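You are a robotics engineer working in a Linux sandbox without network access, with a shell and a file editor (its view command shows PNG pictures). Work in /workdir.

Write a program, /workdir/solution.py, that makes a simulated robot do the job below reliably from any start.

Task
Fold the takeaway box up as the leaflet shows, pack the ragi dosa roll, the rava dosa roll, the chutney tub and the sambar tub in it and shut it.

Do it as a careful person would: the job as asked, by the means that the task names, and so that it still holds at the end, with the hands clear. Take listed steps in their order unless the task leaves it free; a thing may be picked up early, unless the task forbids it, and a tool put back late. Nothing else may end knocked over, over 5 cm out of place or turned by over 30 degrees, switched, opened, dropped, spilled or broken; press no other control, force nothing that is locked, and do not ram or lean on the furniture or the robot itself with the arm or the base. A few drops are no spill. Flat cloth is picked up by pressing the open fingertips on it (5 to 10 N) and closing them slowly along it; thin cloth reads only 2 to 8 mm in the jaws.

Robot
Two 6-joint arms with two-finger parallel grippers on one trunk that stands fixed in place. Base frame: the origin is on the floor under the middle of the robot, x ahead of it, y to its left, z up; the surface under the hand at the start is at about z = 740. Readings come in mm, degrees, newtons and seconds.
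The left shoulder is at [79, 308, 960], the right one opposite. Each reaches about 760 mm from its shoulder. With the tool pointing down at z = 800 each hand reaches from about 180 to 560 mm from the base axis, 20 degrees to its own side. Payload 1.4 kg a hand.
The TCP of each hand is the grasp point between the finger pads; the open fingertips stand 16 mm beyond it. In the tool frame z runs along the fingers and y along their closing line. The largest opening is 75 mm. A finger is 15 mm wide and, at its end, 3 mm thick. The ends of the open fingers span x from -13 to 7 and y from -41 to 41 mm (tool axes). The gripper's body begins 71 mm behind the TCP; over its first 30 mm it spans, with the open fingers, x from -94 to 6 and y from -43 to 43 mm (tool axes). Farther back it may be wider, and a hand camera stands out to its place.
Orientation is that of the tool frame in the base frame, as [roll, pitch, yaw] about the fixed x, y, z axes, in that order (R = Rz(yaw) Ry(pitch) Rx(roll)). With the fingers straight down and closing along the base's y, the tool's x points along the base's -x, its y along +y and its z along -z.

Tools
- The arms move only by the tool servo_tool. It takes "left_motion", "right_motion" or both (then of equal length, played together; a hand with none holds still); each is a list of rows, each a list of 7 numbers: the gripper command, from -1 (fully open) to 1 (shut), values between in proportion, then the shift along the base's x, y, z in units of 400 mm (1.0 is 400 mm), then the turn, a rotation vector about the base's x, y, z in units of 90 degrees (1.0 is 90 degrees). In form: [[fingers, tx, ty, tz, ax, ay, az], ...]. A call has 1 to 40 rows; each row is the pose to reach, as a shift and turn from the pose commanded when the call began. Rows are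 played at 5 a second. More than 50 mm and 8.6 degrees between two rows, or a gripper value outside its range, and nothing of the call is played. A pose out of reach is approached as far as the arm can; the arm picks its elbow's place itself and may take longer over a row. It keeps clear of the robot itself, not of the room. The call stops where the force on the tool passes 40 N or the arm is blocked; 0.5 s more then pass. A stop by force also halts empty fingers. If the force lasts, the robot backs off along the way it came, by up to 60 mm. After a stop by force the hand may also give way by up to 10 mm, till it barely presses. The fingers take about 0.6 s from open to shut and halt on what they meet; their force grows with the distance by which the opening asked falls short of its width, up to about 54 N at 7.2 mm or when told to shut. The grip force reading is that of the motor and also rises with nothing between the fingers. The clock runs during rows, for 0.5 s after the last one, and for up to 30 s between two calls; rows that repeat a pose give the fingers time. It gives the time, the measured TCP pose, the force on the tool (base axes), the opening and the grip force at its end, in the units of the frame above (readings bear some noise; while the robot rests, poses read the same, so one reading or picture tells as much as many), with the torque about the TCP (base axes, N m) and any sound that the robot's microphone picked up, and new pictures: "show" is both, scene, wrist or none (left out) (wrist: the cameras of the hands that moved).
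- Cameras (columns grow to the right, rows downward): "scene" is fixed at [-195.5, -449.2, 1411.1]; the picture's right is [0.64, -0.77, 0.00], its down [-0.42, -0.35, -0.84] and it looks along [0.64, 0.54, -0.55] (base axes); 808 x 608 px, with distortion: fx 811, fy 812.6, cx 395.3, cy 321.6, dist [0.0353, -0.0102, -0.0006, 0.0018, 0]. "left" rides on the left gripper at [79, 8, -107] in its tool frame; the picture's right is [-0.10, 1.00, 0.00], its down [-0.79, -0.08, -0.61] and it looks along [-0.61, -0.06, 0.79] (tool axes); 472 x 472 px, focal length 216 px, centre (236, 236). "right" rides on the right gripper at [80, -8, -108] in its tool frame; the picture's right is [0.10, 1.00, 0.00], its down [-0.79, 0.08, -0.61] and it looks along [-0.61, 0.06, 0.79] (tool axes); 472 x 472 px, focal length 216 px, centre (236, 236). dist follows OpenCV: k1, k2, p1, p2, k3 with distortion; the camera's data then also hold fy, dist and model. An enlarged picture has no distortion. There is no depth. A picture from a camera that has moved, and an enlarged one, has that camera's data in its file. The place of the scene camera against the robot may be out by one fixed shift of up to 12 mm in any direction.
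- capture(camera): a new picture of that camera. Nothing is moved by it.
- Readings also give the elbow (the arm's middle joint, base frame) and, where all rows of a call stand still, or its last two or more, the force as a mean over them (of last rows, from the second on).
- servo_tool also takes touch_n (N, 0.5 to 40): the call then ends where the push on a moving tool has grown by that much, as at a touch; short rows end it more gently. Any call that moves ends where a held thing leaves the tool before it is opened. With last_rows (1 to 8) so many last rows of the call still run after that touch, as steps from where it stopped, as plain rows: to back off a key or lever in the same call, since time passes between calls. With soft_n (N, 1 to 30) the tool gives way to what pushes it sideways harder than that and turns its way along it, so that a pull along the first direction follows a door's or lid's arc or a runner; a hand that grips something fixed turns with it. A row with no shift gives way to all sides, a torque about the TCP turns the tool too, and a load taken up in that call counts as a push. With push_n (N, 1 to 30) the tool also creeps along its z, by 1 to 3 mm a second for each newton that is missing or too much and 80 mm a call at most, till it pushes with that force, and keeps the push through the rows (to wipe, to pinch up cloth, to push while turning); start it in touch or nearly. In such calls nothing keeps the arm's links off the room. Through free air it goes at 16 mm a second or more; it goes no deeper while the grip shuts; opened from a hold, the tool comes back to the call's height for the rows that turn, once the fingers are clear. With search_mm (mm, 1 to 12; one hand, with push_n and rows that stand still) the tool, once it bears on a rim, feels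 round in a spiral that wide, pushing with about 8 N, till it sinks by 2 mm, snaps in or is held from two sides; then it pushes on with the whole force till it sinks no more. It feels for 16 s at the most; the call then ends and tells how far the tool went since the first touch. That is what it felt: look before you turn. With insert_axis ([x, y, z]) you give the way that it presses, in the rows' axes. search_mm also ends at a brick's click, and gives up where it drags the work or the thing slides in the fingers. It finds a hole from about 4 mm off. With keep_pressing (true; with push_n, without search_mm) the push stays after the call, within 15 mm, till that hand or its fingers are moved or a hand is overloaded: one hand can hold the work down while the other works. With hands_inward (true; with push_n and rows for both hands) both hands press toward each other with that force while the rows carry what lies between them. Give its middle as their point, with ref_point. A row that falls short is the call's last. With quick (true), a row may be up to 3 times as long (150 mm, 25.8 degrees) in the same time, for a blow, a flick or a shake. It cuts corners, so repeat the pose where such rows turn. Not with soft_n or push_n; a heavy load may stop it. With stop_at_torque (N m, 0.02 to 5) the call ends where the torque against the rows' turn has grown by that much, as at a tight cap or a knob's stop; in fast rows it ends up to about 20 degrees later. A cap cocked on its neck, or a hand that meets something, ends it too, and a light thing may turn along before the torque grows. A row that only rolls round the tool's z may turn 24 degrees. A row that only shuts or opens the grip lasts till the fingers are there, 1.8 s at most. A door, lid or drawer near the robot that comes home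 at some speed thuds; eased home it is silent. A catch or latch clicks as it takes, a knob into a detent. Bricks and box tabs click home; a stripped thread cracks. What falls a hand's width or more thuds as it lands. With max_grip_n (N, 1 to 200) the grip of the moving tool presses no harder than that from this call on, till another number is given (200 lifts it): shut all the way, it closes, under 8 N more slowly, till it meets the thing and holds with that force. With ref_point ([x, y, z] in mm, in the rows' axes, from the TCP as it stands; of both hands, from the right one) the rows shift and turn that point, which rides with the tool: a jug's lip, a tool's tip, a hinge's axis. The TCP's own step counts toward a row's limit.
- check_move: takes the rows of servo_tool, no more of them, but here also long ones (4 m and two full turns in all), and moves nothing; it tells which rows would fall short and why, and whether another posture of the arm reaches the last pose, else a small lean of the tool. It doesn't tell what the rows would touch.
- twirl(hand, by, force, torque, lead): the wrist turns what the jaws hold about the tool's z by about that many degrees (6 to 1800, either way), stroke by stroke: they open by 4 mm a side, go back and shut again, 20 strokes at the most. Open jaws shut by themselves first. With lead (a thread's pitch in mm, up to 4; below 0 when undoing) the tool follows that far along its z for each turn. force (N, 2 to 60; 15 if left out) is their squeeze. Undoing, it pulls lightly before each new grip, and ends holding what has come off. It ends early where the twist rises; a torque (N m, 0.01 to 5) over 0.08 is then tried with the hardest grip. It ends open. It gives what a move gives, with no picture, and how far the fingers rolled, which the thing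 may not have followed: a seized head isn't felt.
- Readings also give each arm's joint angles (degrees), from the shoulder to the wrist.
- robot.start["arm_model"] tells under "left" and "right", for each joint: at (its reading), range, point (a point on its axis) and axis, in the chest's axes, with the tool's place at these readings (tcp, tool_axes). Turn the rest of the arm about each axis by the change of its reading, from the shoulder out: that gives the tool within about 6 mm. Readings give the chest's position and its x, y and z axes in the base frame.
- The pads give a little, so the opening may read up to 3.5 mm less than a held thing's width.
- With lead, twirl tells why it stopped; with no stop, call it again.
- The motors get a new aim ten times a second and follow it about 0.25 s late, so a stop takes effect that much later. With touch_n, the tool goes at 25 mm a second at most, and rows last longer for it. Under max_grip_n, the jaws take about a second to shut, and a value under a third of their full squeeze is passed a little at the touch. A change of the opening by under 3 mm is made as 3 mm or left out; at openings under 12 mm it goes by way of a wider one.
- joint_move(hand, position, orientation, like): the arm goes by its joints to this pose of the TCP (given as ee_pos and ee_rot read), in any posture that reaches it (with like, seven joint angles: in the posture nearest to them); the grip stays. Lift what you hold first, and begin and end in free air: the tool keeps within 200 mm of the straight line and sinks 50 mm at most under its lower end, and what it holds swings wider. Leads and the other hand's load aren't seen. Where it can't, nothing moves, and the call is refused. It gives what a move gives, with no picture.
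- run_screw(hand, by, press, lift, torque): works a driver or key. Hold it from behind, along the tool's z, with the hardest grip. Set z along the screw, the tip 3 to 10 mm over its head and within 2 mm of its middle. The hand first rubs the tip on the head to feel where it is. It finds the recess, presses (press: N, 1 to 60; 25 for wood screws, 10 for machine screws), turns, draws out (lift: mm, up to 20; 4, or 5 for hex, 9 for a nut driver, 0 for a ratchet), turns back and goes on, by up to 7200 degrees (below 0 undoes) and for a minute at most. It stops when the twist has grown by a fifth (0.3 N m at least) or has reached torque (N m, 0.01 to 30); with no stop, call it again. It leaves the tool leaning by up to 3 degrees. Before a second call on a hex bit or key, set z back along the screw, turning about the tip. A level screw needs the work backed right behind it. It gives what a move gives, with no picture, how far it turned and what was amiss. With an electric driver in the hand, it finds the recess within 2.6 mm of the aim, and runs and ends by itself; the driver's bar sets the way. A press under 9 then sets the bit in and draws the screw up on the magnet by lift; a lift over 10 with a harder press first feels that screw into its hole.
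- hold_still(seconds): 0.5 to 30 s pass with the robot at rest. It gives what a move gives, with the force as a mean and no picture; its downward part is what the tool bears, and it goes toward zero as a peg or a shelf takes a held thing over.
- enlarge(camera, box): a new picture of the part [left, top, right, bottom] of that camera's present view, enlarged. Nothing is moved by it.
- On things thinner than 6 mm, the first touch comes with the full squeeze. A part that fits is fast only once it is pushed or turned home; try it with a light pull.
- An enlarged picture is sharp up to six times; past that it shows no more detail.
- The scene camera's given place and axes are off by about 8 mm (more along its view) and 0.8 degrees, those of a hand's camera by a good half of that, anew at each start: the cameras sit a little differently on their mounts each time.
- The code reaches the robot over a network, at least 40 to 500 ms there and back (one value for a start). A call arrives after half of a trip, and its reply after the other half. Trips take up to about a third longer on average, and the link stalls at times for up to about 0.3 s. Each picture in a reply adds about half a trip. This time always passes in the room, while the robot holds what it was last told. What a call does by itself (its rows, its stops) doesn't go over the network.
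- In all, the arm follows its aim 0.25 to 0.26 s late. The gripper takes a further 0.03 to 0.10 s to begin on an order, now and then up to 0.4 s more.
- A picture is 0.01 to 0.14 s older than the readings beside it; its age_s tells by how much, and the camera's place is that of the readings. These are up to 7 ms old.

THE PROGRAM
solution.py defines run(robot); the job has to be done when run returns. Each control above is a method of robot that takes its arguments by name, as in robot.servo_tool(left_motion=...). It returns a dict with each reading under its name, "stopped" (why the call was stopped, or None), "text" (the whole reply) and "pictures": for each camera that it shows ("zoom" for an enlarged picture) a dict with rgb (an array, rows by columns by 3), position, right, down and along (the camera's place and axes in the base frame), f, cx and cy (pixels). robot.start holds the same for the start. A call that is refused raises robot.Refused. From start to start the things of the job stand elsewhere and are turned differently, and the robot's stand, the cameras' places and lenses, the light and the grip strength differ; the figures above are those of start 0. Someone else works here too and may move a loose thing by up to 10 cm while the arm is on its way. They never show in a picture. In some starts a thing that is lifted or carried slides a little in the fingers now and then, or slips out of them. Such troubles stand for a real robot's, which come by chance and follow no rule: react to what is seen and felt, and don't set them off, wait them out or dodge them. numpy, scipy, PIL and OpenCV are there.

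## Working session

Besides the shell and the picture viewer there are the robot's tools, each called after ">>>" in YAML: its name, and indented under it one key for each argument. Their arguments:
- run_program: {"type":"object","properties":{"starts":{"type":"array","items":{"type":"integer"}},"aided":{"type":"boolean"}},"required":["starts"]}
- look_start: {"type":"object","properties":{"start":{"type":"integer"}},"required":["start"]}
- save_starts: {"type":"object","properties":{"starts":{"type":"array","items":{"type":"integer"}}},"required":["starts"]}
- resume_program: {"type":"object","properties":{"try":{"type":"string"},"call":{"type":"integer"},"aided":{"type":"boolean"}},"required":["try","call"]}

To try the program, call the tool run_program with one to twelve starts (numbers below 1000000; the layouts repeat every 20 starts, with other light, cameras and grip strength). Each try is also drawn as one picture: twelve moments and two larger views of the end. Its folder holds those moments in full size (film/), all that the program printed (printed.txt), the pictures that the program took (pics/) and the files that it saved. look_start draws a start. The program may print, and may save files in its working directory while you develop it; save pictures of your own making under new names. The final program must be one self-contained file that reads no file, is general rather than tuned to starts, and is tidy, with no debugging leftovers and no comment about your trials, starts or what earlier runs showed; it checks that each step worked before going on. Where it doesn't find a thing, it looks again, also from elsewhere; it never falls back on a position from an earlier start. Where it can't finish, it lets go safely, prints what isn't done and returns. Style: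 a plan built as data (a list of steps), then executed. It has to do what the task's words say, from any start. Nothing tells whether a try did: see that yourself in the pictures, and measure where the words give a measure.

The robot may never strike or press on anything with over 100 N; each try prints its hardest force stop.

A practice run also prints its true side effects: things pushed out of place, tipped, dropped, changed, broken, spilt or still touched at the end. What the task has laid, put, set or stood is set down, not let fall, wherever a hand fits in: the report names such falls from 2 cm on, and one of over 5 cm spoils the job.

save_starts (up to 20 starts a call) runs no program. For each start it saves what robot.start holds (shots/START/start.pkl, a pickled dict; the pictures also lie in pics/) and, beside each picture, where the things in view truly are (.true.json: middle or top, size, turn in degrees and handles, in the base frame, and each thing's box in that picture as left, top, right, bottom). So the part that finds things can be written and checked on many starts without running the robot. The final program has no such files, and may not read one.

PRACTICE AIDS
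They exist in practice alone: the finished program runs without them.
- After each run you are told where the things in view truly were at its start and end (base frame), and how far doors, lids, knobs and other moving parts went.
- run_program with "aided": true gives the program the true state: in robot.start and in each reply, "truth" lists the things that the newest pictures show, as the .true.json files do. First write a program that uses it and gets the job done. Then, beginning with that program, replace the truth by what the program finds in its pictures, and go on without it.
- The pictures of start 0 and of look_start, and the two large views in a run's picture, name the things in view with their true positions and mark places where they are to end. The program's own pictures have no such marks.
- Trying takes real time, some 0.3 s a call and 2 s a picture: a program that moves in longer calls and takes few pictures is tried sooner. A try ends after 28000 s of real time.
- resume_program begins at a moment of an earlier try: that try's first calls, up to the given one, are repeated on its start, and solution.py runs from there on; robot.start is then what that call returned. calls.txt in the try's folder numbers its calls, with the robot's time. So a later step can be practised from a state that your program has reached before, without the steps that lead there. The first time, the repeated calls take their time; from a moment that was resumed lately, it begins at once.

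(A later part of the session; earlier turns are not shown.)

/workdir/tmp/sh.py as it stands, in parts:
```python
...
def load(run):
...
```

```bash
cd /workdir; cat runs/085_start104/printed.txt | cut -c1-600 | tail -30; grep -n "t=11[5-9]\|t=12[0-9][0-9]" runs/085_start104/detail.txt | cut -c1-260 | head -80
```

```text
188s ls 93 (92) | 298s rs 93 (91) | 361s lbe 87 (86) | 426s lfe 84 (87) | 480s rfe 4 (8) | 540s rfe 91 (92) | 613s rbe 31 (33) | 669s rbe 90 (90) | 817s fw 87 (90) | back wall: stopped in row 7 (left hand): the force on the tool passed its limit at 44 N (the readings are from after the stop); the commanded pose is now the measured one
928s bw 44 (43) | 1021s rlw 81 (80) | 1119s llw 80 (78) | 1180s lf 70 (67) | ragi dosa roll: the ragi dosa roll is not in the jaws
1250s rdr -1000 | ragi dosa roll: the ragi dosa roll is not in the jaws
1303s rdr -1000 | ragi dosa roll: the ragi dosa roll is not in the jaws
1356s rdr -1000 | ragi dosa roll: the ragi dosa roll is not in the jaws
1410s rdr -1000 | ragi dosa roll: the ragi dosa roll is not in the jaws
1462s rdr -1000 | ragi dosa roll: the ragi dosa roll is not in the jaws
1515s rdr -1000 | ragi dosa roll: the ragi dosa roll is not in the jaws
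1582s rdr -1000 | Stopped, as it did not come out as it should. Not done: pack the ragi dosa roll; pack the rava dosa roll; pack the chutney tub; pack the sambar tub; lower the lid, wings inside; shut the lid, flap inside
21:[54 t=116]    lane -65,15 F-0,-2 
22:[55 t=117]    lane -65,12 F-0,-1 
23:[56 t=118]    lane -65,10 F-0,-2 
24:[57 t=119]    lane -66,9 F-0,-2 
266:[544 t=1180] survey [366.  -3. 290.] [ 2.3 -0.  -0.8] [0.86, 0.81] fw=87 wt=92 iw=93(86) bw=42 l=30 lf=70 rs=90 rlw=83 rfe=89 rbe=92 ls=93 llw=80 lfe=89 lbe=87
267:[544 t=1180] spot ragi [ 556.8 -434.7   41.5] 0.27
268:[544 t=1180] spot rava [ 513.1 -477.4   37. ] 0.69
269:[544 t=1180] spot chut [401.5 335.5   0. ] 0.6
270:[544 t=1180] spot samb [492.7 410.8   0. ] 0.93
271:[544 t=1180] 1180s lf 70 (67)
272:[544 t=1180] arrange ragi dosa roll [366.3  -3.  290.2] 23 [365.   0. 270.]
273:[546 t=1186] confirm [370.  -7. 290.] [ 5.5 -3.5 -0.9] [0.77] [ 0.1 -0.1 -0.  -0.3  0.3  0.5] fw=87 wt=92 iw=93(86) bw=42 l=30 lf=70 rs=90 rlw=83 rfe=89 rbe=92 ls=93 llw=80 lfe=89 lbe=87
274:[552 t=1198] pack ragi dosa roll right 23 [ 0.3 -0.3 -0.9] [ 1.  -1.1  7. ]
275:[554 t=1201] spot ragi [ 555.9 -434.6   41.5] 0.86
276:[556 t=1203] spot ragi [ 555.7 -437.3   41.5] 0.86
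277:[560 t=1211]   held 26.0 0.4
278:[575 t=1250] survey [362.  -0. 271.] [ 2.3 -2.5 -0.5] [0.85, 0.87, 0.85, 0.85] fw=88 wt=90(94) iw=92 bw=41 l=31 lf=68 rs=90 rlw=83 rfe=89 rbe=92 ls=93 llw=80 lfe=90 lbe=87
279:[575 t=1250] spot ragi [ 558.4 -438.4   44.5] 0.53
280:[575 t=1250] spot rava [ 513.6 -476.1   37. ] 0.74
281:[575 t=1250] spot chut [400.  338.4   0. ] 0.75
282:[575 t=1250] spot samb [493.3 408.    0. ] 0.36
283:[575 t=1250] 1250s rdr -1000
284:[575 t=1250] arrange ragi dosa roll [362.3  -0.5 270.5] 24 None
285:[575 t=1250] pack ragi dosa roll right 20 [ 0.1 -0.1 -1. ] [ 0.2 -0.3  7. ]
286:[577 t=1254] spot ragi [ 553.3 -435.8   44.5] 0.65
287:[579 t=1256] spot ragi [ 553.2 -436.8   44.5] 0.65
288:[582 t=1264]   held 26.6 0.4
```

```bash
cd /workdir; cat runs/085_start100/printed.txt | cut -c1-600 | tail -30; awk -F't=' '{split($2,a,"]"); if (a[1]>=1380 && a[1]<=1600) print}' runs/085_start100/detail.txt | cut -c1-300 | head -60
```

```text
146s rs 89 (88) | 235s ls 90 (90) | 292s rfe 87 (89) | 343s lfe 7 (5) | 401s lfe 86 (88) | 454s lbe 78 (78) | 506s lbe 88 (89) | 573s rbe 50 (50) | 642s rbe 90 (89) | front wall: the finger jams against the front
746s fw 1 (0) | front wall: stopped in row 4 (left hand): the force on the tool passed its limit at 40 N (the readings are from after the stop); the commanded pose is now the measured one
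815s fw 1 (0) | 926s fw 87 (90) | 1001s bw 45 (45) | 1081s llw 78 (78) | 1166s rlw 63 (65) | 1220s lf 67 (68) | 1276s rdr -2 | 1320s rdr -3 | 1361s ct -1 | 1401s st -3 | lid: stopped in row 2 (left hand): the force on the tool passed its limit at 45 N (the readings are from after the stop); the commanded pose is now the measured one
1461s l 47 (33) | lid: stopped in row 4 (left hand): the force on the tool passed its limit at 46 N (the readings are from after the stop); the commanded pose is now the measured one
1540s l 47 (32) | 1640s l 42 (39) | 1738s l 33 (42) | 1814s l 31 (43) | Stopped, as it did not come out as it should. Not done: lower the lid, wings inside; shut the lid, flap inside
[751 t=1380]   at 54.3 11.1 [ 0.5  0.3 -5.9]
[760 t=1401] survey [359.   2. 269.] [ 1.  -4.5 -0.8] [0.81, 0.86] fw=88 wt=89 iw=90 bw=42 l=36 lf=68 rs=91 rlw=67 rfe=91 rbe=90 ls=93 llw=77 lfe=91 lbe=89
[760 t=1401] spot ragi [362.7 -55.1  89.5] 0.68
[760 t=1401] spot rava [365.2  -6.3  89.5] 0.78
[760 t=1401] spot chut [402.  48.   0.] 0.82
[760 t=1401] spot samb [330.4  48.    0. ] 1
[760 t=1401] 1401s st -3
[760 t=1401] arrange lid [359.    1.5 269.2] 24 None
[760 t=1401] lower 20 left [-10   0  20] ('left', 52, 0.35, [[0.22, 0.74, 0.63], [-0.76, -0.28, 0.59], [0.61, -0.61, 0.5]]) ('right', 52, 0.35, [[-0.22, 0.74, 0.63], [-0.76, 0.28, -0.59], [-0.61, -0.61, 0.5]])
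[762 t=1406] confirm [360.   2. 270.] [ 2.3 -4.  -0. ] [0.83] [ 0.3 -0.  -0.  -0.1 -0.  -2.7] fw=88 wt=89 iw=90 bw=44 l=34 lf=68 rs=91 rlw=67 rfe=91 rbe=90 ls=93 llw=77 lfe=91 lbe=89
[765 t=1411] confirm [357.   3. 269.] [-0.5 -2.6 -0.7] [0.88] [-0.1 -0.2  0.   0.3 -0.1  3.1] fw=88 wt=89 iw=90 bw=65 l=43 lf=68 rs=91 rlw=67 rfe=91 rbe=90 ls=93 llw=77 lfe=91 lbe=89
[769 t=1415] down bw=63 lbe=88 llw=112 ls=90 l=53 lf=68 rbe=88 rlw=74 rs=89 wt=90 [356.0, 12.0, 741.0] [357.5   3.4 269.3] [4.5 2.9] [7.4 3.2]
[770 t=1417] down bw=64 lbe=88 llw=119 ls=90 l=57 lf=68 rbe=88 rlw=74 rs=89 wt=90 [341.0, 19.0, 741.0] [357.5   3.4 269.3] [3.2 1.3] [3.5 4.7]
[771 t=1418] down bw=64 lbe=88 llw=134 ls=90 l=56 lf=68 rbe=88 rlw=73 rs=89 wt=90 [322.0, 33.0, 741.0] [354.    3.4 269.3] [-4.2  2.6] [-3.1  4.5]
[772 t=1420] down bw=64 lbe=88 llw=142 ls=90 l=57 lf=68 rbe=88 rlw=72 rs=89 wt=90 [304.0, 36.0, 741.0] [350.5   3.5 269.3] [-11.8   7.6] [-1.1  4.3]
[773 t=1421] down bw=64 lbe=88 llw=150 ls=90 l=57 lf=68 rbe=88 rlw=70 rs=89 wt=88 [300.0, 35.0, 741.0] [347.    3.5 269.3] [-15.1  16.2] [2.2 5.5]
[792 t=1461] survey [287. 197. 262.] [ 3.8 -3.9 -0.8] [0.83, 0.87, 0.82, 0.87] fw=89 wt=88 iw=89 bw=39(43) l=38(33) lf=67 rs=90 rlw=64 rfe=91 rbe=89 ls=93 llw=86 lfe=91 lbe=88
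[792 t=1461] spot ragi [285.4 141.6  84.5] 0.56
[792 t=1461] spot rava [293.6 185.6  81.5] 0.68
[792 t=1461] spot chut [339.1 236.    0. ] 0.84
[792 t=1461] spot samb [266.7 243.5   0. ] 0.71
[792 t=1461] 1461s l 47 (33)
[792 t=1461] arrange lid [286.8 197.1 262.2] 18 [385.   0. 268.]
[794 t=1470] confirm [287. 199. 262.] [ 3.7 -1.8 -1.1] [0.71] [ 0.5  0.1  0.   0.  -0.2 -0.5] fw=89 wt=88 iw=89 bw=39(43) l=38(33) lf=67 rs=90 rlw=64 rfe=91 rbe=89 ls=93 llw=86 lfe=91 lbe=88
[800 t=1482] lower 20 right [ 10 -20 -10] ('left', 52, 0.35, [[0.49, 0.66, 0.57], [-0.76, -0.0, 0.65], [0.43, -0.75, 0.5]]) ('right', 52, 0.35, [[-0.22, 0.74, 0.63], [-0.76, 0.28, -0.59], [-0.61, -0.61, 0.5]])
[802 t=1485] confirm [383.   7. 267.] [-1.5 -3.3 -1.2] [0.84] [-0.2  0.1  0.1  0.2 -0.6  1.1] fw=89 wt=88 iw=89 bw=39(43) l=37(33) lf=67 rs=90 rlw=64 rfe=91 rbe=89 ls=93 llw=86 lfe=91 lbe=88
[805 t=1491] confirm [386.   6. 267.] [ 1.7 -4.2 -0.6] [0.89] [ 0.4 -0.1 -0.1 -0.3  0.1  0.5] fw=89 wt=88 iw=89 bw=62 l=45 lf=67 rs=90 rlw=64 rfe=91 rbe=89 ls=93 llw=86 lfe=91 lbe=88
[809 t=1495] down bw=62 lbe=89 llw=136 ls=91 l=48 lf=68 rbe=88 rlw=73 rs=89 wt=88 [380.0, 28.0, 741.0] [385.7   5.8 267.4] [-4.9 -2.4] [-2.5 -1.2]
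[810 t=1497] down bw=73 lbe=89 llw=136 ls=91 l=48 lf=68 rbe=88 rlw=73 rs=89 wt=88 [379.0, 31.0, 742.0] [385.7   5.8 267.4] [-4.6 -1.8] [-5.3  0.6]
[811 t=1498] down bw=75 lbe=89 llw=138 ls=91 l=50 lf=68 rbe=88 rlw=73 rs=89 wt=88 [373.0, 35.0, 741.0] [382.2   6.  267.4] [-8.4  0.9] [-7.1 -1.7]
[812 t=1500] down bw=76 lbe=89 llw=144 ls=91 l=51 lf=68 rbe=88 rlw=71 rs=89 wt=88 [369.0, 35.0, 741.0] [378.7   6.1 267.4] [-10.9  13.6] [-5.3  2.3]
[831 t=1540] survey [303. 156. 263.] [ 3.6 -3.  -0.8] [0.87, 0.88, 0.8, 0.86] fw=90 wt=88 iw=89(92) bw=39 l=35(32) lf=68 rs=90 rlw=64 rfe=90 rbe=88 ls=95(91) llw=88(85) lfe=91 lbe=88
[831 t=1540] spot ragi [300.3  97.4  86.5] 0.53
[831 t=1540] spot rava [309.6 141.4  83. ] 0.7
[831 t=1540] spot chut [353.9 190.9   0. ] 0.82
[831 t=1540] spot samb [278.2 199.3   0. ] 0.84
[831 t=1540] 1540s l 47 (32)
[831 t=1540] arrange lid [302.6 156.  263.2] 20 [385.   0. 268.]
[833 t=1550] confirm [304. 157. 263.] [ 5.2 -2.4 -1.1] [0.73] [ 0.4  0.2 -0.  -0.1 -0.1  0.4] fw=90 wt=88 iw=89(92) bw=39 l=35(32) lf=68 rs=90 rlw=64 rfe=90 rbe=88 ls=95(91) llw=88(85) lfe=91 lbe=88
[839 t=1562] lower 20 right [ 10 -10 -20] ('left', 52, 0.35, [[0.49, 0.66, 0.57], [-0.76, -0.0, 0.65], [0.43, -0.75, 0.5]]) ('right', 52, 0.35, [[-0.22, 0.74, 0.63], [-0.76, 0.28, -0.59], [-0.61, -0.61, 0.5]])
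[841 t=1565] confirm [377.   3. 267.] [-0.5 -2.3 -1.4] [0.81] [-0.   0.   0.   0.8 -0.2  0.9] fw=90 wt=88 iw=89 bw=40 l=34 lf=68 rs=90 rlw=64 rfe=90 rbe=88 ls=95(91) llw=88(85) lfe=91 lbe=88
[844 t=1570] confirm [379.   2. 267.] [ 2.4 -3.2 -0.9] [0.84] [ 0.7 -0.2 -0.  -0.3  0.1  0.7] fw=90 wt=88 iw=89 bw=65 l=43 lf=68 rs=90 rlw=64 rfe=90 rbe=88 ls=95(91) llw=88(85) lfe=91 lbe=88
[848 t=1574] down bw=63 lbe=88 llw=137 ls=91 l=45 lf=67 rbe=88 rlw=66 rs=89 wt=87 [367.0, 25.0, 741.0] [379.4   1.8 267.1] [-6.8 -0.5] [-3.8  1.1]
[849 t=1576] down bw=71 lbe=89 llw=138 ls=91 l=48 lf=67 rbe=88 rlw=66 rs=89 wt=87 [367.0, 27.0, 741.0] [379.4   1.8 267.1] [-7.6 -0.4] [-6.3  0.5]
[850 t=1578] down bw=74 lbe=89 llw=140 ls=91 l=52 lf=67 rbe=88 rlw=65 rs=89 wt=87 [359.0, 31.0, 741.0] [376.    2.  267.1] [-12.   -0.2] [-9.3  0.9]
[851 t=1579] down bw=76 lbe=89 llw=145 ls=91 l=53 lf=67 rbe=88 rlw=60 rs=88 wt=80 [345.0, 29.0, 741.0] [372.5   2.2 267.1] [-16.3  12.1] [-5.5  4.4]
[852 t=1581] down iw=103 lfe=90 llw=146 ls=92 l=69 lf=60 rbe=89 rlw=36 rs=88 wt=76 [354.0, 33.0, 748.0] [369.    2.4 267.1] [-11.5   3.1] [-5.1  1.5]
[853 t=1583] down iw=103 lfe=90 llw=160 ls=92 l=80 lf=51 rbe=89 rlw=19 rs=88 wt=76 [360.0, 34.0, 758.0] [365.5   2.6 267.1] [-15.4   4.3] [-2.4  2.3]
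```

```bash
cd /workdir; for d in runs/084_* runs/085_* runs/083_*; do awk -v d=$(basename $d) '/survey/{s=$0} /\] lower /{match(s,/rlw=[0-9()]+/); a=substr(s,RSTART,RLENGTH); match(s,/llw=[0-9()]+/); b=substr(s,RSTART,RLENGTH);  match(s,/bw=[0-9()]+ l=[0-9()]+/); c=substr(s,RSTART,RLENGTH); first=$5; w=1} /\] down /{if(w){l=$0; gsub(/ (lbe|rbe|ls|rs|wt|lfe|rfe|iw|fw|lf)=[0-9]+/,"",l); print d, c, a, b, first, l; w=0}}' $d/detail.txt; done | cut -c1-200
```

```text
084_start62 bw=43 l=30 rlw=73(68) llw=80 left [674 t=1305] down bw=68 llw=127 l=41 rlw=88 [371.0, 22.0, 741.0] [384.    3.2 268.2] [-5.2  0. ] [-2.3  1.5]
084_start62 bw=37 l=34 rlw=70(66) llw=78 right [734 t=1428] down bw=66 llw=124 l=40 rlw=99 [362.0, 36.0, 741.0] [374.8  20.2 263.9] [-7.7 -1. ] [-6.2 -2.9]
084_start71 bw=37 l=38 rlw=66(62) llw=77 left [713 t=1634] down bw=61 llw=110 l=50 rlw=107 [363.0, 7.0, 741.0] [359.8   2.4 270.5] [0.6 1.3] [ 0.6 -1.5]
084_start79 bw=37 l=40 rlw=73 llw=81(76) right [813 t=1955] down bw=63 llw=120 l=47 rlw=107 [390.0, -8.0, 741.0] [380.2  -2.  268.1] [-4.6  2.8] [-3.7 -1.7]
084_start82 bw=38 l=40 rlw=76 llw=76 left [780 t=1654] down bw=60 llw=112 l=48 rlw=109 [351.0, 5.0, 741.0] [359.1  -0.8 270.3] [-2.7 -1.1] [0.2 0.5]
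084_start83 bw=36 l=38 rlw=80(75) llw=80(76) left [748 t=1430] down bw=64 llw=106 l=43 rlw=115 [392.0, -22.0, 741.0] [384.3 -19.3 280.3] [-4.9 -0.2] [-8.3  0.3]
084_start88 bw=40 l=38 rlw=75 llw=71 left [709 t=1546] down bw=63 llw=107 l=44 rlw=122 [378.0, -3.0, 741.0] [381.    4.7 -86.4] [-2.3  1. ] [-7.7  0.4]
084_start89 bw=40 l=35 rlw=79 llw=72 right [727 t=1625] down bw=66 llw=122 l=43 rlw=108 [389.0, -3.0, 741.0] [383.6  -2.7 267.2] [-8.9 -0.2] [-2.1  1.2]
084_start90 bw=41 l=40 rlw=72(67) llw=72 right [789 t=1669] down bw=59 llw=122 l=50 rlw=108 [389.0, 3.0, 741.0] [390.8   0.8 267.3] [-7.1 -1.4] [-4.2 -0.3]
084_start93 bw=43 l=32 rlw=77 llw=71(68) left [604 t=1248] down bw=67 llw=104 l=41 rlw=117 [355.0, -23.0, 741.0] [361.6 -20.9 280.5] [-2.6  0.9] [-7.9 -0.4]
084_start96 bw=42 l=32 rlw=77 llw=70 left [647 t=1264] down bw=64 llw=101 l=44 rlw=123 [352.0, -16.0, 741.0] [364.   -6.  280.5] [-2.4  0. ] [-6.4  1.6]
085_start100 bw=42 l=36 rlw=67 llw=77 left [769 t=1415] down bw=63 llw=112 l=53 rlw=74 [356.0, 12.0, 741.0] [357.5   3.4 269.3] [4.5 2.9] [7.4 3.2]
085_start100 bw=39(43) l=38(33) rlw=64 llw=86 right [809 t=1495] down bw=62 llw=136 l=48 rlw=73 [380.0, 28.0, 741.0] [385.7   5.8 267.4] [-4.9 -2.4] [-2.5 -1.2]
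085_start100 bw=39 l=35(32) rlw=64 llw=88(85) right [848 t=1574] down bw=63 llw=137 l=45 rlw=66 [367.0, 25.0, 741.0] [379.4   1.8 267.1] [-6.8 -0.5] [-3.8  1.1]
085_start100 bw=41 l=42 rlw=42 llw=94(91) right [892 t=1696] down bw=65 llw=91 l=50 rlw=47 [380.0, -11.0, 741.0] [387.1   6.2 268.1] [-15.2  -2.1] [-16.9  -3.4]
085_start100 bw=44 l=44 rlw=33 llw=92 right [929 t=1771] down bw=65 llw=91 l=50 rlw=34 [379.0, -16.0, 741.0] [381.4   3.  267.6] [-14.6   0.8] [-15.2   1.3]
085_start101 bw=40 l=30 rlw=79 llw=71 right [606 t=1142] down bw=67 llw=117 l=39 rlw=106 [364.0, 6.0, 741.0] [361.1  -0.8 258.2] [-9.2  1.1] [-4.3  0.5]
085_start105 bw=42 l=36 rlw=72(67) llw=77 right [751 t=1755] down bw=63 llw=121 l=46 rlw=106 [381.0, -8.0, 741.0] [373.2 -14.5 261.2] [-9.   0.5] [-5.2 -0.8]
085_start106 bw=38 l=40 rlw=76 llw=72 left [802 t=1727] down bw=59 llw=106 l=50 rlw=109 [357.0, -13.0, 741.0] [359.3 -15.3 270.9] [-1.8  0.5] [-2.3 -0. ]
085_start107 bw=40 l=35 rlw=80 llw=81 left [735 t=1431] down bw=67 llw=111 l=41 rlw=121 [369.0, -6.0, 741.0] [361.3  -1.  280.4] [-3.2  2. ] [-6.9  1.4]
085_start110 bw=43 l=40 rlw=66 llw=70 left [718 t=1630] down bw=60 llw=106 l=53 rlw=107 [382.0, 1.0, 741.0] [383.5   2.3 269.8] [1.6 0. ] [ 2.3 -0.3]
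085_start114 bw=42 l=31 rlw=73 llw=80 left [809 t=1556] down bw=68 llw=110 l=40 rlw=115 [357.0, -3.0, 741.0] [359.5   1.3 278.2] [-1.6  1.1] [-6.8  0.6]
085_start117 bw=40 l=38 rlw=80(75) llw=80 left [871 t=1582] down bw=64 llw=107 l=44 rlw=121 [396.0, -8.0, 741.0] [382.9  -0.8 -88.5] [-3.9  4.3] [-5.   1.5]
083_start61 bw=37 l=37 rlw=77 llw=79(75) right [801 t=1778] down bw=63 llw=121 l=46 rlw=107 [389.0, 4.0, 741.0] [381.4  -4.2 268.2] [-6.7 -0. ] [-5.3 -0.8]
083_start63 bw=40 l=42 rlw=79 llw=83(76) right [824 t=1742] down bw=63 llw=118 l=45 rlw=106 [381.0, 37.0, 741.0] [370.8  35.4 259.8] [-9.6  0.4] [-4.9 -0. ]
083_start65 bw=45 l=40 rlw=75 llw=78(75) right [611 t=1220] down bw=63 llw=118 l=45 rlw=107 [371.0, 43.0, 741.0] [361.4  37.5 260.2] [-8.4  1.2] [-4.3  0.1]
083_start67 bw=42 l=34 rlw=75(71) llw=77 right [757 t=1632] down bw=65 llw=120 l=45 rlw=110 [359.0, 2.0, 741.0] [350.4   4.  262.8] [-4.8  2. ] [-3.1  0.2]
083_start68 bw=44 l=37 rlw=77(73) llw=81 left [763 t=1652] down bw=62 llw=108 l=47 rlw=122 [381.0, -9.0, 741.0] [385.4   1.3 -87.7] [-4.7 -2.2] [-4.5 -0.6]
083_start69 bw=37 l=33 rlw=73 llw=82(78) left [657 t=1311] down bw=67 llw=109 l=40 rlw=116 [368.0, -8.0, 741.0] [367.   -3.2 279.2] [-4.4  1.6] [-6.3  0.2]
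083_start70 bw=39 l=32 rlw=73(70) llw=78 left [635 t=1460] down bw=64 llw=107 l=45 rlw=107 [384.0, 3.0, 741.0] [389.8   2.7 270.4] [0.2 2.1] [1.5 2.5]
083_start71 bw=40 l=33 rlw=80 llw=80 right [736 t=1574] down bw=68 llw=122 l=39 rlw=107 [388.0, 0.0, 741.0] [386.8  -3.4 268.1] [-10.7  -0.3] [-1.4  2.5]
083_start72 bw=31 l=46 rlw=75 llw=70(75) left [700 t=1423] down bw=52 llw=110 l=58 rlw=107 [373.0, -14.0, 741.0] [369.7 -14.7 271.7] [6.5 1.8] [4.2 2.3]
083_start72 bw=41 l=46 rlw=82 llw=83 left [731 t=1486] down bw=54 llw=132 l=53 rlw=110 [390.0, 3.0, 741.0] [389.8  -2.2 268.5] [-4.5  1.6] [-5.  -2.3]
083_start78 bw=47 l=32 rlw=79 llw=78 left [604 t=1228] down bw=63 llw=104 l=45 rlw=120 [363.0, -23.0, 741.0] [363.  -13.  279.8] [-4.  -0.1] [-8.  -0.9]
083_start79 bw=40 l=33 rlw=76 llw=82(78) right [740 t=1642] down bw=64 llw=123 l=45 rlw=106 [398.0, -8.0, 741.0] [392.3  -1.8 268.5] [-6.9 -0.2] [-3.7  1. ]
```

```bash
cd /workdir; cat tmp/st.py tmp/lg3.py tmp/pick.py; ls runs/085_start100 runs/085_start100/film
```

```text
"""cell from a saved state: cell_at(run, call)"""
import sys,pickle,os,time,glob
os.chdir('/workdir')
src=open('/workdir/solution.py').read(); G={}; exec(src,G); globals().update({k:v for k,v in G.items() if not k.startswith('__')})
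class NoRobot:
    def __init__(s):
        s.start=pickle.load(open(glob.glob('shots/*/start.pkl')[0],'rb'))
def states(run): return pickle.load(open(f'runs/{run}/states.pkl','rb'))
def cell_at(run,call):
    cell=Cell(NoRobot()); restore(cell,[s for n,_,s in states(run) if n==call][0]); return cell
def plot(cell,name='tmp/m.png'):
    im=np.full((700,1400,3),255,np.uint8)
    for pts,col in ((cell.fixtures,(0,0,255)),(cell.box.points(),(0,128,0)),*((t.points,(255,0,0)) for t in cell.things.values())):
        for x,y,z in pts: cv2.circle(im,(int(700-y),int(800-x)),1,col,-1)
    cv2.imwrite(name,im)
exec(open('/workdir/tmp/st.py').read())
run=sys.argv[1]; spans=np.array(sys.argv[2:],float).reshape(-1,2)
L=pickle.load(open(f'runs/{run}/log.pkl','rb'))
S=states(run)
for h in HANDS: ZEROS[h][:]=S[-1][2]['zeros'][h]
A=Arms.__new__(Arms); A.bias={h:np.zeros(3) for h in HANDS}; A.command={}
for rows,r in L:
    A.reading=r
    for h in rows: A.command[h]=inverse(h,*rows[h][-1][:2])[0]
    if not any(a<=r['t']<=b for a,b in spans): continue
    o=f"{r['t']:.0f}"
    for h in rows:
        p,R=A.pose(h); o+=f" {h[0]} cmd{rows[h][-1][0].round().astype(int)} at{p.round().astype(int)} f{A.force(h,p).round().astype(int)} w{r[h+'_width']:.0f} g{r[h+'_finger_force']:.1f}"
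        if len(rows)==1: o+=f" z{R[:,2]} y{R[:,1]}"
    for t in r.get('truth',[]):
        if 'roll' in t['name'] or 'tub' in t['name'] or t['name']=='takeaway box':
            o+=f" {t['name'][:3]}{np.round(t['centre']).astype(int)}"+(f"/{t['tilt']}" if t['tilt'] else '')
    print(o.replace('  ',' ').replace('[ ','['),(r['stopped'] or '')[:50],r.get('heard','') or '')
"""pick.py scale RUN:call ... -> sheet of those shots with their fits"""
exec(open('/workdir/tmp/sh.py').read().split("if __name__")[0])
ims=[]
for a in sys.argv[2:]:
    run,n=a.split(':'); S=load(run); s=[s for s in S if s['n']<int(n)][-1]; v=view(S,s)
    fit=next((x['fit'] for x in S if x['n']>=s['n'] and 'fit' in x),None); box=fit and Box(*fit[0],740,fit[1])
    if box: refine(box,[v],(5,4,3),{},drift=0.1)
    ims.append(draw(s,v,box,float(sys.argv[1])))
sheet(ims,min(len(ims),3))
runs/085_start100:
calls.txt
detail.txt
film
film.png
log.pkl
pics
printed.txt
shots.pkl
solution.py
states.pkl

runs/085_start100/film:
00_0s.png
01_56s.png
02_102s.png
03_164s.png
04_253s.png
05_398s.png
06_653s.png
07_808s.png
08_998s.png
09_1237s.png
10_1525s.png
11_1814s.png
```

```bash
cd /workdir; python3 tmp/lg3.py 085_start100 1405 1425 1488 1502 | cut -c1-330; python3 tmp/pick.py 1.4 085_start100:765 085_start100:805 085_start100:844
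```

```text
1406 l cmd[541 96 903] at[543 97 905] f[1 -2 -1] w52 g0.0 z[0. -0.8 -0.6] y[-0.6 0.5 -0.6] tak[358  6 741] rag[362 -51 755] rav[363 -2 755] chu[400 53 757] sam[329 51 757]  
1409 l cmd[433 95 913] at[434 96 918] f[0 -3 -4] w52 g0.0 z[-0.1 -0.6 -0.8] y[-0.3 0.8 -0.6] tak[358  6 741] rag[362 -51 755] rav[363 -2 755] chu[400 53 757] sam[329 51 757]  
1411 r cmd[456 -101 920] at[456 -104 922] f[0 3 -2] w52 g0.1 z[-0.1 0.6 -0.8] y[0.3 0.8 0.6] tak[358  6 741] rag[362 -51 755] rav[363 -2 755] chu[400 53 757] sam[329 51 757]  
1412 r cmd[438 -90 916] at[438 -96 913] f[0 2 0] w52 g0.1 z[-0.1 0.6 -0.8] y[0.3 0.8 0.6] tak[358  6 741] rag[362 -51 755] rav[363 -2 755] chu[400 53 757] sam[329 51 757]  
1413 l cmd[432 91 913] at[433 92 918] f[0 -4 -4] w52 g0.1 r cmd[429 -86 913] at[429 -90 908] f[0 0 2] w52 g0.0 tak[358  6 741] rag[362 -51 755] rav[363 -2 755] chu[400 53 757] sam[329 51 757]  
1414 l cmd[431 50 922] at[431 69 916] f[0 -13 -4] w53 g3.5 r cmd[430 -46 922] at[426 -67 907] f[1 10 1] w52 g3.8 tak[356 12 741] rag[359 -45 755] rav[362  3 755] chu[401 57 757] sam[330 58 757]  
1415 l cmd[431 50 922] at[431 69 916] f[0 -13 -5] w53 g4.1 r cmd[430 -46 922] at[426 -67 908] f[1 10 1] w52 g3.9 tak[356 12 741] rag[359 -45 755] rav[362  3 755] chu[401 57 757] sam[330 58 757]  
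1417 l cmd[398 51 912] at[403 68 905] f[-1 -12 -4] w52 g2.2 r cmd[397 -46 912] at[396 -62 902] f[0 10 -1] w52 g2.1 tak[341 19 741] rag[341 -38 755] rav[346 11 755] chu[389 62 757] sam[318 67 757]  
1418 l cmd[371 52 897] at[379 61 897] f[-2 -10 -6] w52 g1.8 r cmd[370 -46 897] at[367 -55 891] f[1 7 -2] w52 g0.5 tak[322 33 741] rag[315 -23 755] rav[327 24 755] chu[376 70 757] sam[305 84 757]  
1420 l cmd[349 53 879] at[362 53 892] f[-2 -13 -14] w51 g0.0 r cmd[348 -46 879] at[345 -57 871] f[0 8 -2] w52 g1.3 tak[304 36 741] rag[294 -20 755] rav[308 27 755] chu[359 70 757] sam[289 87 757]  
1421 l cmd[334 53 861] at[357 50 889] f[-2 -25 -27] w51 g0.1 r cmd[333 -45 861] at[350 -60 854] f[-4 13 -6] w52 g3.4 tak[300 35 741] rag[290 -21 755] rav[304 26 755] chu[356 69 757] sam[286 86 757]  
1422 l cmd[325 53 843] at[367 48 900] f[5 -56 -52] w52 g1.0 r cmd[325 -45 844] at[363 -67 854] f[3 43 -37] w52 g0.6 tak[300 33 741] rag[289 -23 755] rav[303 24 755] chu[356 66 757] sam[286 84 757] stopped in row 2 (left hand): the force on the too 
1423 l cmd[357 48 886] at[357 48 889] f[1 -4 -4] w52 g1.3 z[0.2 -0.7 -0.7] y[-0.2 0.7 -0.7] tak[299 32 741] rag[289 -23 755] rav[303 24 755] chu[356 66 757] sam[286 84 757]  
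1425 l cmd[343 102 936] at[338 103 929] f[1 4 7] w52 g2.4 z[0.2 -0.7 -0.7] y[-0.2 0.7 -0.7] tak[288 83 758]/10 rag[273 29 773]/10 rav[289 75 773]/10 chu[342 116 781]/10 sam[274 136 768]/10  
1488 r cmd[452 -90 912] at[453 -89 909] f[0 -2 3] w52 g0.0 z[-0.  0.6 -0.8] y[0.4 0.7 0.6] tak[384 10 741] rag[388 -47 755] rav[390  1 755] chu[430 53 757] sam[358 55 757]  
1491 l cmd[484 106 912] at[484 109 912] f[0 -1 -1] w52 g0.1 z[-0. -0.4 -0.9] y[-0.5 0.8 -0.4] tak[384 10 741] rag[388 -47 755] rav[390  1 755] chu[430 53 757] sam[358 55 757]  
1492 l cmd[471 97 907] at[470 99 905] f[0 0 0] w52 g0.0 z[-0. -0.4 -0.9] y[-0.5 0.8 -0.4] tak[384 10 741] rag[388 -47 755] rav[390  1 755] chu[430 53 757] sam[358 55 757]  
1493 l cmd[463 93 905] at[463 95 902] f[0 1 2] w52 g0.2 r cmd[457 -86 912] at[456 -85 909] f[0 -2 2] w52 g0.1 tak[384 10 741] rag[388 -47 755] rav[390  1 755] chu[430 53 757] sam[358 55 757]  
1494 l cmd[461 48 914] at[456 62 904] f[1 -4 3] w52 g1.4 r cmd[458 -45 921] at[459 -56 911] f[0 4 2] w52 g1.6 tak[380 28 741] rag[380 -28 755] rav[386 20 755] chu[430 69 757] sam[357 75 757]  
1495 l cmd[461 48 914] at[456 61 904] f[1 -4 3] w52 g2.2 r cmd[458 -45 921] at[459 -56 911] f[0 4 2] w52 g1.6 tak[380 28 741] rag[380 -28 755] rav[386 20 755] chu[430 69 757] sam[357 75 757]  
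1497 l cmd[428 50 905] at[425 63 894] f[0 -3 3] w52 g2.1 r cmd[423 -44 912] at[424 -52 906] f[0 3 1] w52 g0.9 tak[379 31 742] rag[377 -27 755] rav[385 21 755] chu[430 70 757] sam[357 77 757]  
1498 l cmd[403 52 890] at[407 60 885] f[-1 -3 0] w52 g1.1 r cmd[396 -43 897] at[396 -49 889] f[0 0 4] w52 g0.6 tak[373 35 741] rag[369 -22 755] rav[379 25 755] chu[426 72 757] sam[353 83 757]  
1500 l cmd[383 53 873] at[403 58 887] f[-2 -12 -15] w52 g0.1 r cmd[374 -42 879] at[391 -50 876] f[-4 5 -1] w52 g4.2 tak[369 35 741] rag[366 -22 755] rav[375 25 755] chu[421 72 757] sam[348 83 757]  
1501 l cmd[370 54 856] at[410 58 893] f[3 -30 -36] w52 g0.2 r cmd[360 -42 861] at[406 -56 869] f[-6 17 -12] w52 g0.5 tak[370 34 741] rag[366 -23 755] rav[376 24 755] chu[422 71 757] sam[349 82 757] stopped in row 4 (left hand): the force on the too 
```

View /workdir/tmp/m.png

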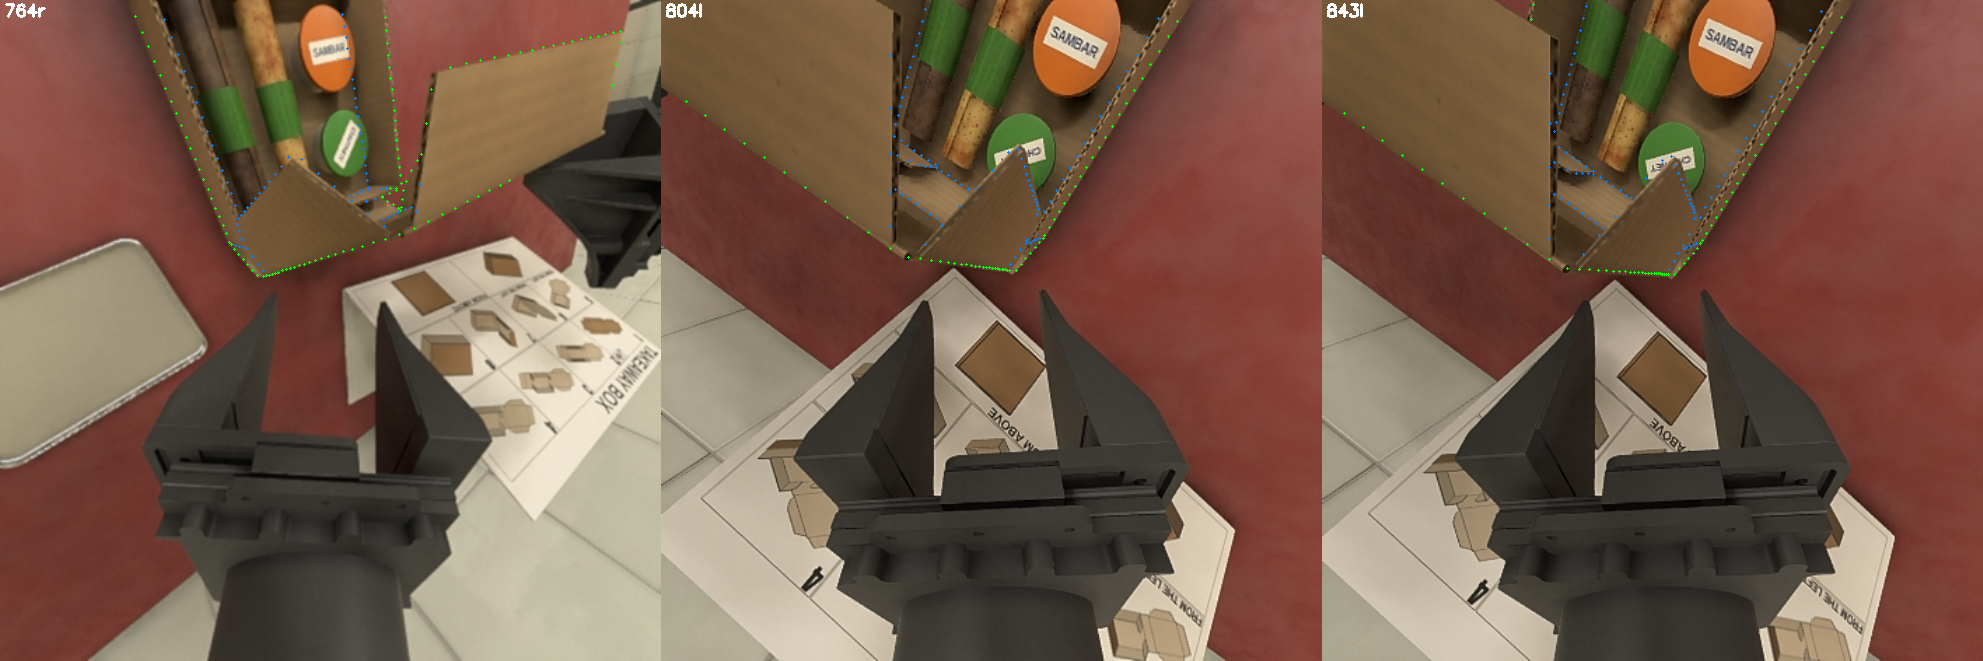

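```bash
cd /workdir; for d in runs/084_* runs/085_* runs/083_*; do awk -v d=$(basename $d) '/\] lower /{if(o)print o; o=d} /\] down /{match($0,/bw=[0-9]+/); a=substr($0,RSTART+3,RLENGTH-3); match($0,/ l=[0-9]+/); b=substr($0,RSTART+3,RLENGTH-3); n=split($0,p,"["); s=p[n-1] p[n]; gsub(/\]/," ",s); split(s,q," "); o=o sprintf(" | %s/%s %.0f,%.0f", a,b,q[2],q[4])} END{if(o)print o}' $d/detail.txt; done | cut -c1-200; python3 - <<'E'
import pickle
L=pickle.load(open('/workdir/runs/085_start100/log.pkl','rb'))
for rows,r in L:
    if 1413<r['t']<1416 or 1493<r['t']<1496:
        print(r['t'],[t for t in r['truth'] if 'wing' in t['name'] or 'right side' in t['name']])
E
```

```text
084_start62 | 68/41 0,2 | 74/47 -1,1 | 83/48 -0,2 | /49 2,0 | /55 2,1 | /62 2,2
084_start62 | 66/40 -1,-3 | 73/44 -0,-2 | 81/47 -1,-2 | /50 0,-1 | /55 1,-1 | /62 2,-1
084_start71 | 61/50 1,-2 | 73/51 0,-1 | /52 0,0 | /54 0,-1 | /62 -0,-1 | /69 2,0
084_start79 | 63/47 3,-2 | 74/49 0,-4 | 81/51 1,-3 | /55 1,-2 | /60 2,-3 | /67 3,-2
084_start82 | 60/48 -1,0 | 72/49 -2,-1 | 80/52 -1,-2 | /54 -1,-1 | /59 1,-1 | /65 1,-0
084_start83
084_start83 | 64/43 -0,0 | 74/44 1,-1 | 82/46 0,-0 | /50 1,1 | /55 3,2 | /62 3,2
084_start88 | 63/44 1,0 | 72/47 -1,-1 | 81/48 0,-0 | /52 1,-0 | /56 2,1 | /62 2,1
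084_start89 | 66/43 -0,1 | 74/45 -0,-0 | 83/46 1,-1 | /50 2,0 | /56 2,1 | /63 2,2
084_start90 | 59/50 -1,-0 | 71/49 -3,-1 | 79/51 -1,-2 | /55 -1,-1 | /59 -1,0 | /65 -0,-0
084_start93 | 67/41 1,-0 | 75/44 -0,-1 | 84/45 0,-1 | /48 1,0 | /56 0,0 | /63 1,0
084_start96 | 64/44 0,2 | 72/48 -0,0 | 81/49 -0,0 | /52 1,1 | /58 2,1 | /65 2,1
085_start100 | 63/53 3,3 | 64/57 1,5 | 64/56 3,4 | 64/57 8,4 | 64/57 16,6
085_start100 | 62/48 -2,-1 | 73/48 -2,1 | 75/50 1,-2 | 76/51 14,2
085_start100 | 63/45 -0,1 | 71/48 -0,0 | 74/52 -0,1 | 76/53 12,4 | /69 3,2 | /80 4,2
085_start100 | 65/50 -2,-3 | 73/53 -1,-3 | 79/58 0,-2 | 80/58 2,3 | 82/60 2,6 | 85/72 3,-0
085_start100 | 65/50 1,1 | 74/53 0,-1 | 77/57 2,2 | 78/58 3,8 | 80/58 5,9 | 82/60 6,12
085_start101 | 67/39 1,0 | 73/45 0,0 | 81/47 1,1 | /49 1,1 | /55 1,2 | /63 1,3
085_start105 | 63/46 0,-1 | 72/48 1,-1 | 79/50 2,-1 | /53 2,0 | /57 2,1 | /63 2,1
085_start106 | 59/50 0,-0 | 71/51 -1,-2 | /52 -1,-1 | /55 -1,-1 | /61 -0,-1 | /69 1,-1
085_start107 | 67/41 2,1 | 75/44 1,0 | 84/44 1,1 | /48 1,1 | /56 2,2 | /63 3,1
085_start110 | 60/53 0,-0 | 76/50 -1,-1 | /51 -1,-1 | /56 -1,-1 | /65 -1,-1 | /72 -1,-1
085_start114 | 68/40 1,1 | 76/43 -1,1 | 83/44 -1,2 | /47 0,2 | /55 1,2 | /62 2,2
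085_start115
085_start115
085_start115
085_start115
085_start115
085_start117 | 64/44 4,2 | 73/46 4,-1 | 80/50 3,-0 | /52 4,0 | /57 2,-0 | /64 3,-0
083_start61 | 63/46 -0,-1 | 73/48 -1,-2 | 81/49 -0,-0 | /53 -1,-1 | /58 -0,-1 | /64 0,-0
083_start63 | 63/45 0,-0 | 75/43 0,-0 | 81/47 1,1 | /52 1,1 | /57 2,1 | /63 2,1
083_start65 | 63/45 1,0 | 74/45 0,-1 | 82/47 1,-1 | /52 2,0 | /58 1,1 | /64 2,1
083_start67 | 65/45 2,0 | 75/46 0,1 | 83/48 0,0 | /50 2,1 | /57 2,1 | /64 2,3
083_start68 | 62/47 -2,-1 | 71/49 -2,-1 | 79/50 -3,-2 | /52 -1,-1 | /56 -1,-1 | /63 -1,0
083_start69 | 67/40 2,0 | 73/46 -1,-1 | 82/46 1,-0 | /49 1,-0 | /55 1,1 | /62 2,1
083_start70 | 64/45 2,2 | 70/52 0,0 | /53 -1,-0 | /54 0,-1 | /61 1,-0 | /65 -0,1
083_start71 | 68/39 -0,2 | 74/44 -2,0 | 82/45 -1,1 | /47 -1,1 | /54 -0,2 | /62 -0,2
083_start72 | 52/58 2,2 | 65/60 -1,-0 | 69/60 -1,0 | 75/60 2,4 | /62 3,5 | /68 2,4
083_start72 | 54/53 2,-2 | 66/53 0,-1 | 72/57 -0,-2 | /58 2,1 | /60 5,4 | /66 3,2
083_start78 | 63/45 -0,-1 | 72/47 -1,-3 | 80/50 -0,-4 | /52 1,-2 | /56 0,-1 | /63 1,-1
083_start79 | 64/45 -0,1 | 70/51 -0,-0 | 78/53 -1,-1 | /54 0,1 | /58 -0,2 | /64 1,2
1413.3 [{'name': 'takeaway box right lid wing', 'centre': [431.0, -89.0, 873.0], 'handles': [[414.0, -96.0, 880.0]], 'moves': 'turns', 'axis': [0.31, 0.0, -0.95], 'pivot': [450.0, -80.0, 876.0], 'now': 65.4, 'shut_open': [90.0, 0.0]}, {'name': 'takeaway box left lid wing', 'centre': [428.0, 98.0, 873.0], 'handles': [[410.0, 101.0, 879.0]], 'moves': 'turns', 'axis': [-0.31, 0.0, 0.95], 'pivot': [449.0, 94.0, 876.0], 'now': 78.0, 'shut_open': [90.0, 0.0]}, {'name': 'takeaway box right side', 'centre': [358.0, -86.0, 768.0], 'moves': 'turns', 'axis': [-1.0, -0.01, 0.0], 'pivot': [358.0, -85.0, 741.0], 'now': 89.3, 'shut_open': [90.0, 0.0]}]
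1414.3 [{'name': 'takeaway box left lid wing', 'centre': [423.0, 87.0, 866.0], 'handles': [[404.0, 82.0, 870.0]], 'moves': 'turns', 'axis': [-0.44, 0.03, 0.9], 'pivot': [442.0, 94.0, 871.0], 'now': 111.9, 'shut_open': [90.0, 0.0]}, {'name': 'takeaway box right lid wing', 'centre': [412.0, -84.0, 865.0], 'handles': [[392.0, -87.0, 870.0]], 'moves': 'turns', 'axis': [0.44, -0.03, -0.9], 'pivot': [432.0, -80.0, 871.0], 'now': 74.4, 'shut_open': [90.0, 0.0]}, {'name': 'takeaway box right side', 'centre': [351.0, -80.0, 768.0], 'moves': 'turns', 'axis': [-1.0, 0.06, 0.0], 'pivot': [351.0, -79.0, 741.0], 'now': 89.3, 'shut_open': [90.0, 0.0]}]
1415.2 [{'name': 'takeaway box left lid wing', 'centre': [423.0, 87.0, 866.0], 'handles': [[404.0, 82.0, 870.0]], 'moves': 'turns', 'axis': [-0.44, 0.03, 0.9], 'pivot': [442.0, 94.0, 871.0], 'now': 111.9, 'shut_open': [90.0, 0.0]}, {'name': 'takeaway box right lid wing', 'centre': [412.0, -84.0, 865.0], 'handles': [[392.0, -87.0, 870.0]], 'moves': 'turns', 'axis': [0.44, -0.03, -0.9], 'pivot': [432.0, -80.0, 871.0], 'now': 74.4, 'shut_open': [90.0, 0.0]}, {'name': 'takeaway box right side', 'centre': [351.0, -80.0, 768.0], 'moves': 'turns', 'axis': [-1.0, 0.06, 0.0], 'pivot': [351.0, -79.0, 741.0], 'now': 89.3, 'shut_open': [90.0, 0.0]}]
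1494.0 [{'name': 'takeaway box left lid wing', 'centre': [462.0, 93.0, 873.0], 'handles': [[446.0, 82.0, 880.0]], 'moves': 'turns', 'axis': [-0.34, 0.03, 0.94], 'pivot': [478.0, 106.0, 874.0], 'now': 135.8, 'shut_open': [90.0, 0.0]}, {'name': 'takeaway box right lid wing', 'centre': [441.0, -71.0, 871.0], 'handles': [[421.0, -74.0, 877.0]], 'moves': 'turns', 'axis': [0.34, -0.03, -0.94], 'pivot': [461.0, -67.0, 874.0], 'now': 72.9, 'shut_open': [90.0, 0.0]}, {'name': 'takeaway box right side', 'centre': [371.0, -63.0, 768.0], 'moves': 'turns', 'axis': [-1.0, 0.1, 0.0], 'pivot': [371.0, -63.0, 741.0], 'now': 89.1, 'shut_open': [90.0, 0.0]}]
1495.0 [{'name': 'takeaway box left lid wing', 'centre': [462.0, 93.0, 873.0], 'handles': [[446.0, 83.0, 880.0]], 'moves': 'turns', 'axis': [-0.34, 0.03, 0.94], 'pivot': [478.0, 106.0, 874.0], 'now': 135.8, 'shut_open': [90.0, 0.0]}, {'name': 'takeaway box right lid wing', 'centre': [440.0, -71.0, 871.0], 'handles': [[421.0, -74.0, 877.0]], 'moves': 'turns', 'axis': [0.34, -0.03, -0.94], 'pivot': [461.0, -67.0, 874.0], 'now': 72.9, 'shut_open': [90.0, 0.0]}, {'name': 'takeaway box right side', 'centre': [371.0, -63.0, 768.0], 'moves': 'turns', 'axis': [-1.0, 0.1, 0.0], 'pivot': [371.0, -63.0, 741.0], 'now': 89.1, 'shut_open': [90.0, 0.0]}]
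```

```bash
cd /workdir; python3 tmp/lg3.py 085_start104 1198 1216 1252 1268 | cut -c1-260; python3 tmp/pick.py 1.3 085_start104:554 085_start104:556 085_start104:579; grep -n "ragi" runs/085_start104/printed.txt | head -0; python3 - <<'E'
import pickle
L=pickle.load(open('/workdir/runs/085_start104/log.pkl','rb'))
for rows,r in L:
    if 1202<r['t']<1213:
        print(r['t'],[t for t in r['truth'] if 'ragi' in t['name']])
E
```

```text
1198 l cmd[290 400 900] at[290 401 900] f[0 0 0] w32 g0.0 z[-0. -0. -1.] y[-0. 1. -0.] tak[360  2 741] rav[516 -462 756] chu[393 341 754] sam[485 417 754]  
1201 r cmd[554 -431 808] at[554 -432 809] f[0 0 -1] w50 g0.1 z[0.3 -0.3 -0.9] y[0.7 0.7 -0. ] tak[360  2 741] rav[516 -462 756] chu[393 341 754] sam[485 417 754]  
1203 r cmd[557 -436 790] at[557 -435 791] f[0 0 0] w50 g0.1 z[0.3 -0.3 -0.9] y[0.7 0.7 -0. ] tak[360  2 741] rag[561 -424 756] rav[516 -462 756] chu[393 341 754] sam[485 417 754]  
1206 r cmd[557 -439 751] at[559 -440 752] f[0 0 0] w50 g0.0 z[0.3 -0.3 -0.9] y[0.7 0.7 -0. ] tak[360  2 741] rag[561 -424 756] rav[516 -462 756] chu[393 341 754] sam[485 417 754]  
1207 r cmd[557 -439 751] at[558 -440 751] f[0 0 1] w34 g0.0 z[0.3 -0.3 -0.9] y[0.7 0.7 -0. ] tak[360  2 741] rag[560 -425 756] rav[516 -462 756] chu[393 341 754] sam[485 417 754]  
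1211 r cmd[557 -439 751] at[556 -439 750] f[0 0 1] w26 g0.4 z[0.3 -0.3 -0.9] y[0.7 0.7 -0. ] tak[360  2 741] rag[560 -426 757]/1 rav[516 -462 756] chu[393 341 754] sam[485 417 754]  
1211 r cmd[557 -439 751] at[556 -439 750] f[0 0 1] w26 g0.4 z[0.3 -0.3 -0.9] y[0.7 0.7 -0. ] tak[360  2 741] rag[560 -426 757]/1 rav[516 -462 756] chu[393 341 754] sam[485 417 754]  
1213 r cmd[556 -439 750] at[556 -439 750] f[0 0 0] w26 g0.1 z[0.3 -0.3 -0.9] y[0.7 0.7 -0. ] tak[360  2 741] rag[560 -426 756] rav[516 -462 756] chu[393 341 754] sam[485 417 754]  
1215 r cmd[536 -416 818] at[536 -416 816] f[-1 0 2] w26 g0.1 z[0.3 -0.3 -0.9] y[0.7 0.7 -0. ] tak[360  2 741] rag[560 -426 756] rav[516 -462 756] chu[393 341 754] sam[485 417 754]  
1254 r cmd[554 -434 810] at[555 -436 811] f[0 0 -1] w50 g0.0 z[0.2 -0.2 -1. ] y[0.7 0.7 0. ] tak[360  2 741] rag[560 -426 756] rav[516 -462 756] chu[393 341 754] sam[485 417 754]  
1256 r cmd[553 -435 791] at[552 -436 791] f[0 0 0] w50 g0.0 z[0.1 -0.2 -1. ] y[0.7 0.7 -0. ] tak[360  2 741] rag[560 -426 756] rav[516 -462 756] chu[393 341 754] sam[485 417 754]  
1259 r cmd[553 -437 751] at[554 -439 751] f[0 0 0] w50 g0.0 z[0.1 -0.2 -1. ] y[0.7 0.7 -0. ] tak[360  2 741] rag[560 -426 756] rav[516 -462 756] chu[393 341 754] sam[485 417 754]  
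1261 r cmd[553 -437 751] at[553 -438 750] f[0 0 0] w34 g0.1 z[0.1 -0.2 -1. ] y[0.7 0.7 -0. ] tak[360  2 741] rag[560 -426 756] rav[516 -462 756] chu[393 341 754] sam[485 417 754]  
1264 r cmd[553 -437 751] at[554 -439 752] f[0 0 0] w27 g0.4 z[0.1 -0.2 -1. ] y[0.7 0.7 -0. ] tak[360  2 741] rag[559 -427 757]/1 rav[516 -462 756] chu[393 341 754] sam[485 417 754]  
1265 r cmd[554 -439 752] at[555 -442 753] f[0 0 -1] w27 g0.1 z[0.2 -0.2 -1. ] y[0.7 0.7 0. ] tak[360  2 741] rag[559 -427 757]/1 rav[516 -462 756] chu[393 341 754] sam[485 417 754]  
1267 r cmd[543 -428 825] at[542 -429 823] f[0 0 2] w27 g0.0 z[0.1 -0.1 -1. ] y[0.7 0.7 -0. ] tak[360  2 741] rag[558 -427 756] rav[516 -462 756] chu[393 341 754] sam[485 417 754]  
1202.9 [{'name': 'ragi dosa roll', 'centre': [561.0, -424.0, 756.0], 'size': [32.0, 140.0, 25.0], 'yaw': -138.0, 'tilt': 0, 'foot_top_z': [744.0, 769.0]}]
1205.5 [{'name': 'ragi dosa roll', 'centre': [561.0, -424.0, 756.0], 'size': [32.0, 140.0, 25.0], 'yaw': -138.0, 'tilt': 0, 'foot_top_z': [744.0, 769.0]}]
1207.1 [{'name': 'ragi dosa roll', 'centre': [560.0, -425.0, 756.0], 'size': [32.0, 140.0, 25.0], 'yaw': -138.0, 'tilt': 0, 'foot_top_z': [744.0, 769.0]}]
1211.0 [{'name': 'ragi dosa roll', 'centre': [560.0, -426.0, 757.0], 'size': [32.0, 140.0, 25.0], 'yaw': -138.0, 'tilt': 1, 'foot_top_z': [744.0, 769.0]}]
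1211.0 [{'name': 'ragi dosa roll', 'centre': [560.0, -426.0, 757.0], 'size': [32.0, 140.0, 25.0], 'yaw': -138.0, 'tilt': 1, 'foot_top_z': [744.0, 769.0]}]
1212.7 [{'name': 'ragi dosa roll', 'centre': [560.0, -426.0, 756.0], 'size': [32.0, 140.0, 25.0], 'yaw': -138.0, 'tilt': 0, 'foot_top_z': [744.0, 769.0]}]
```

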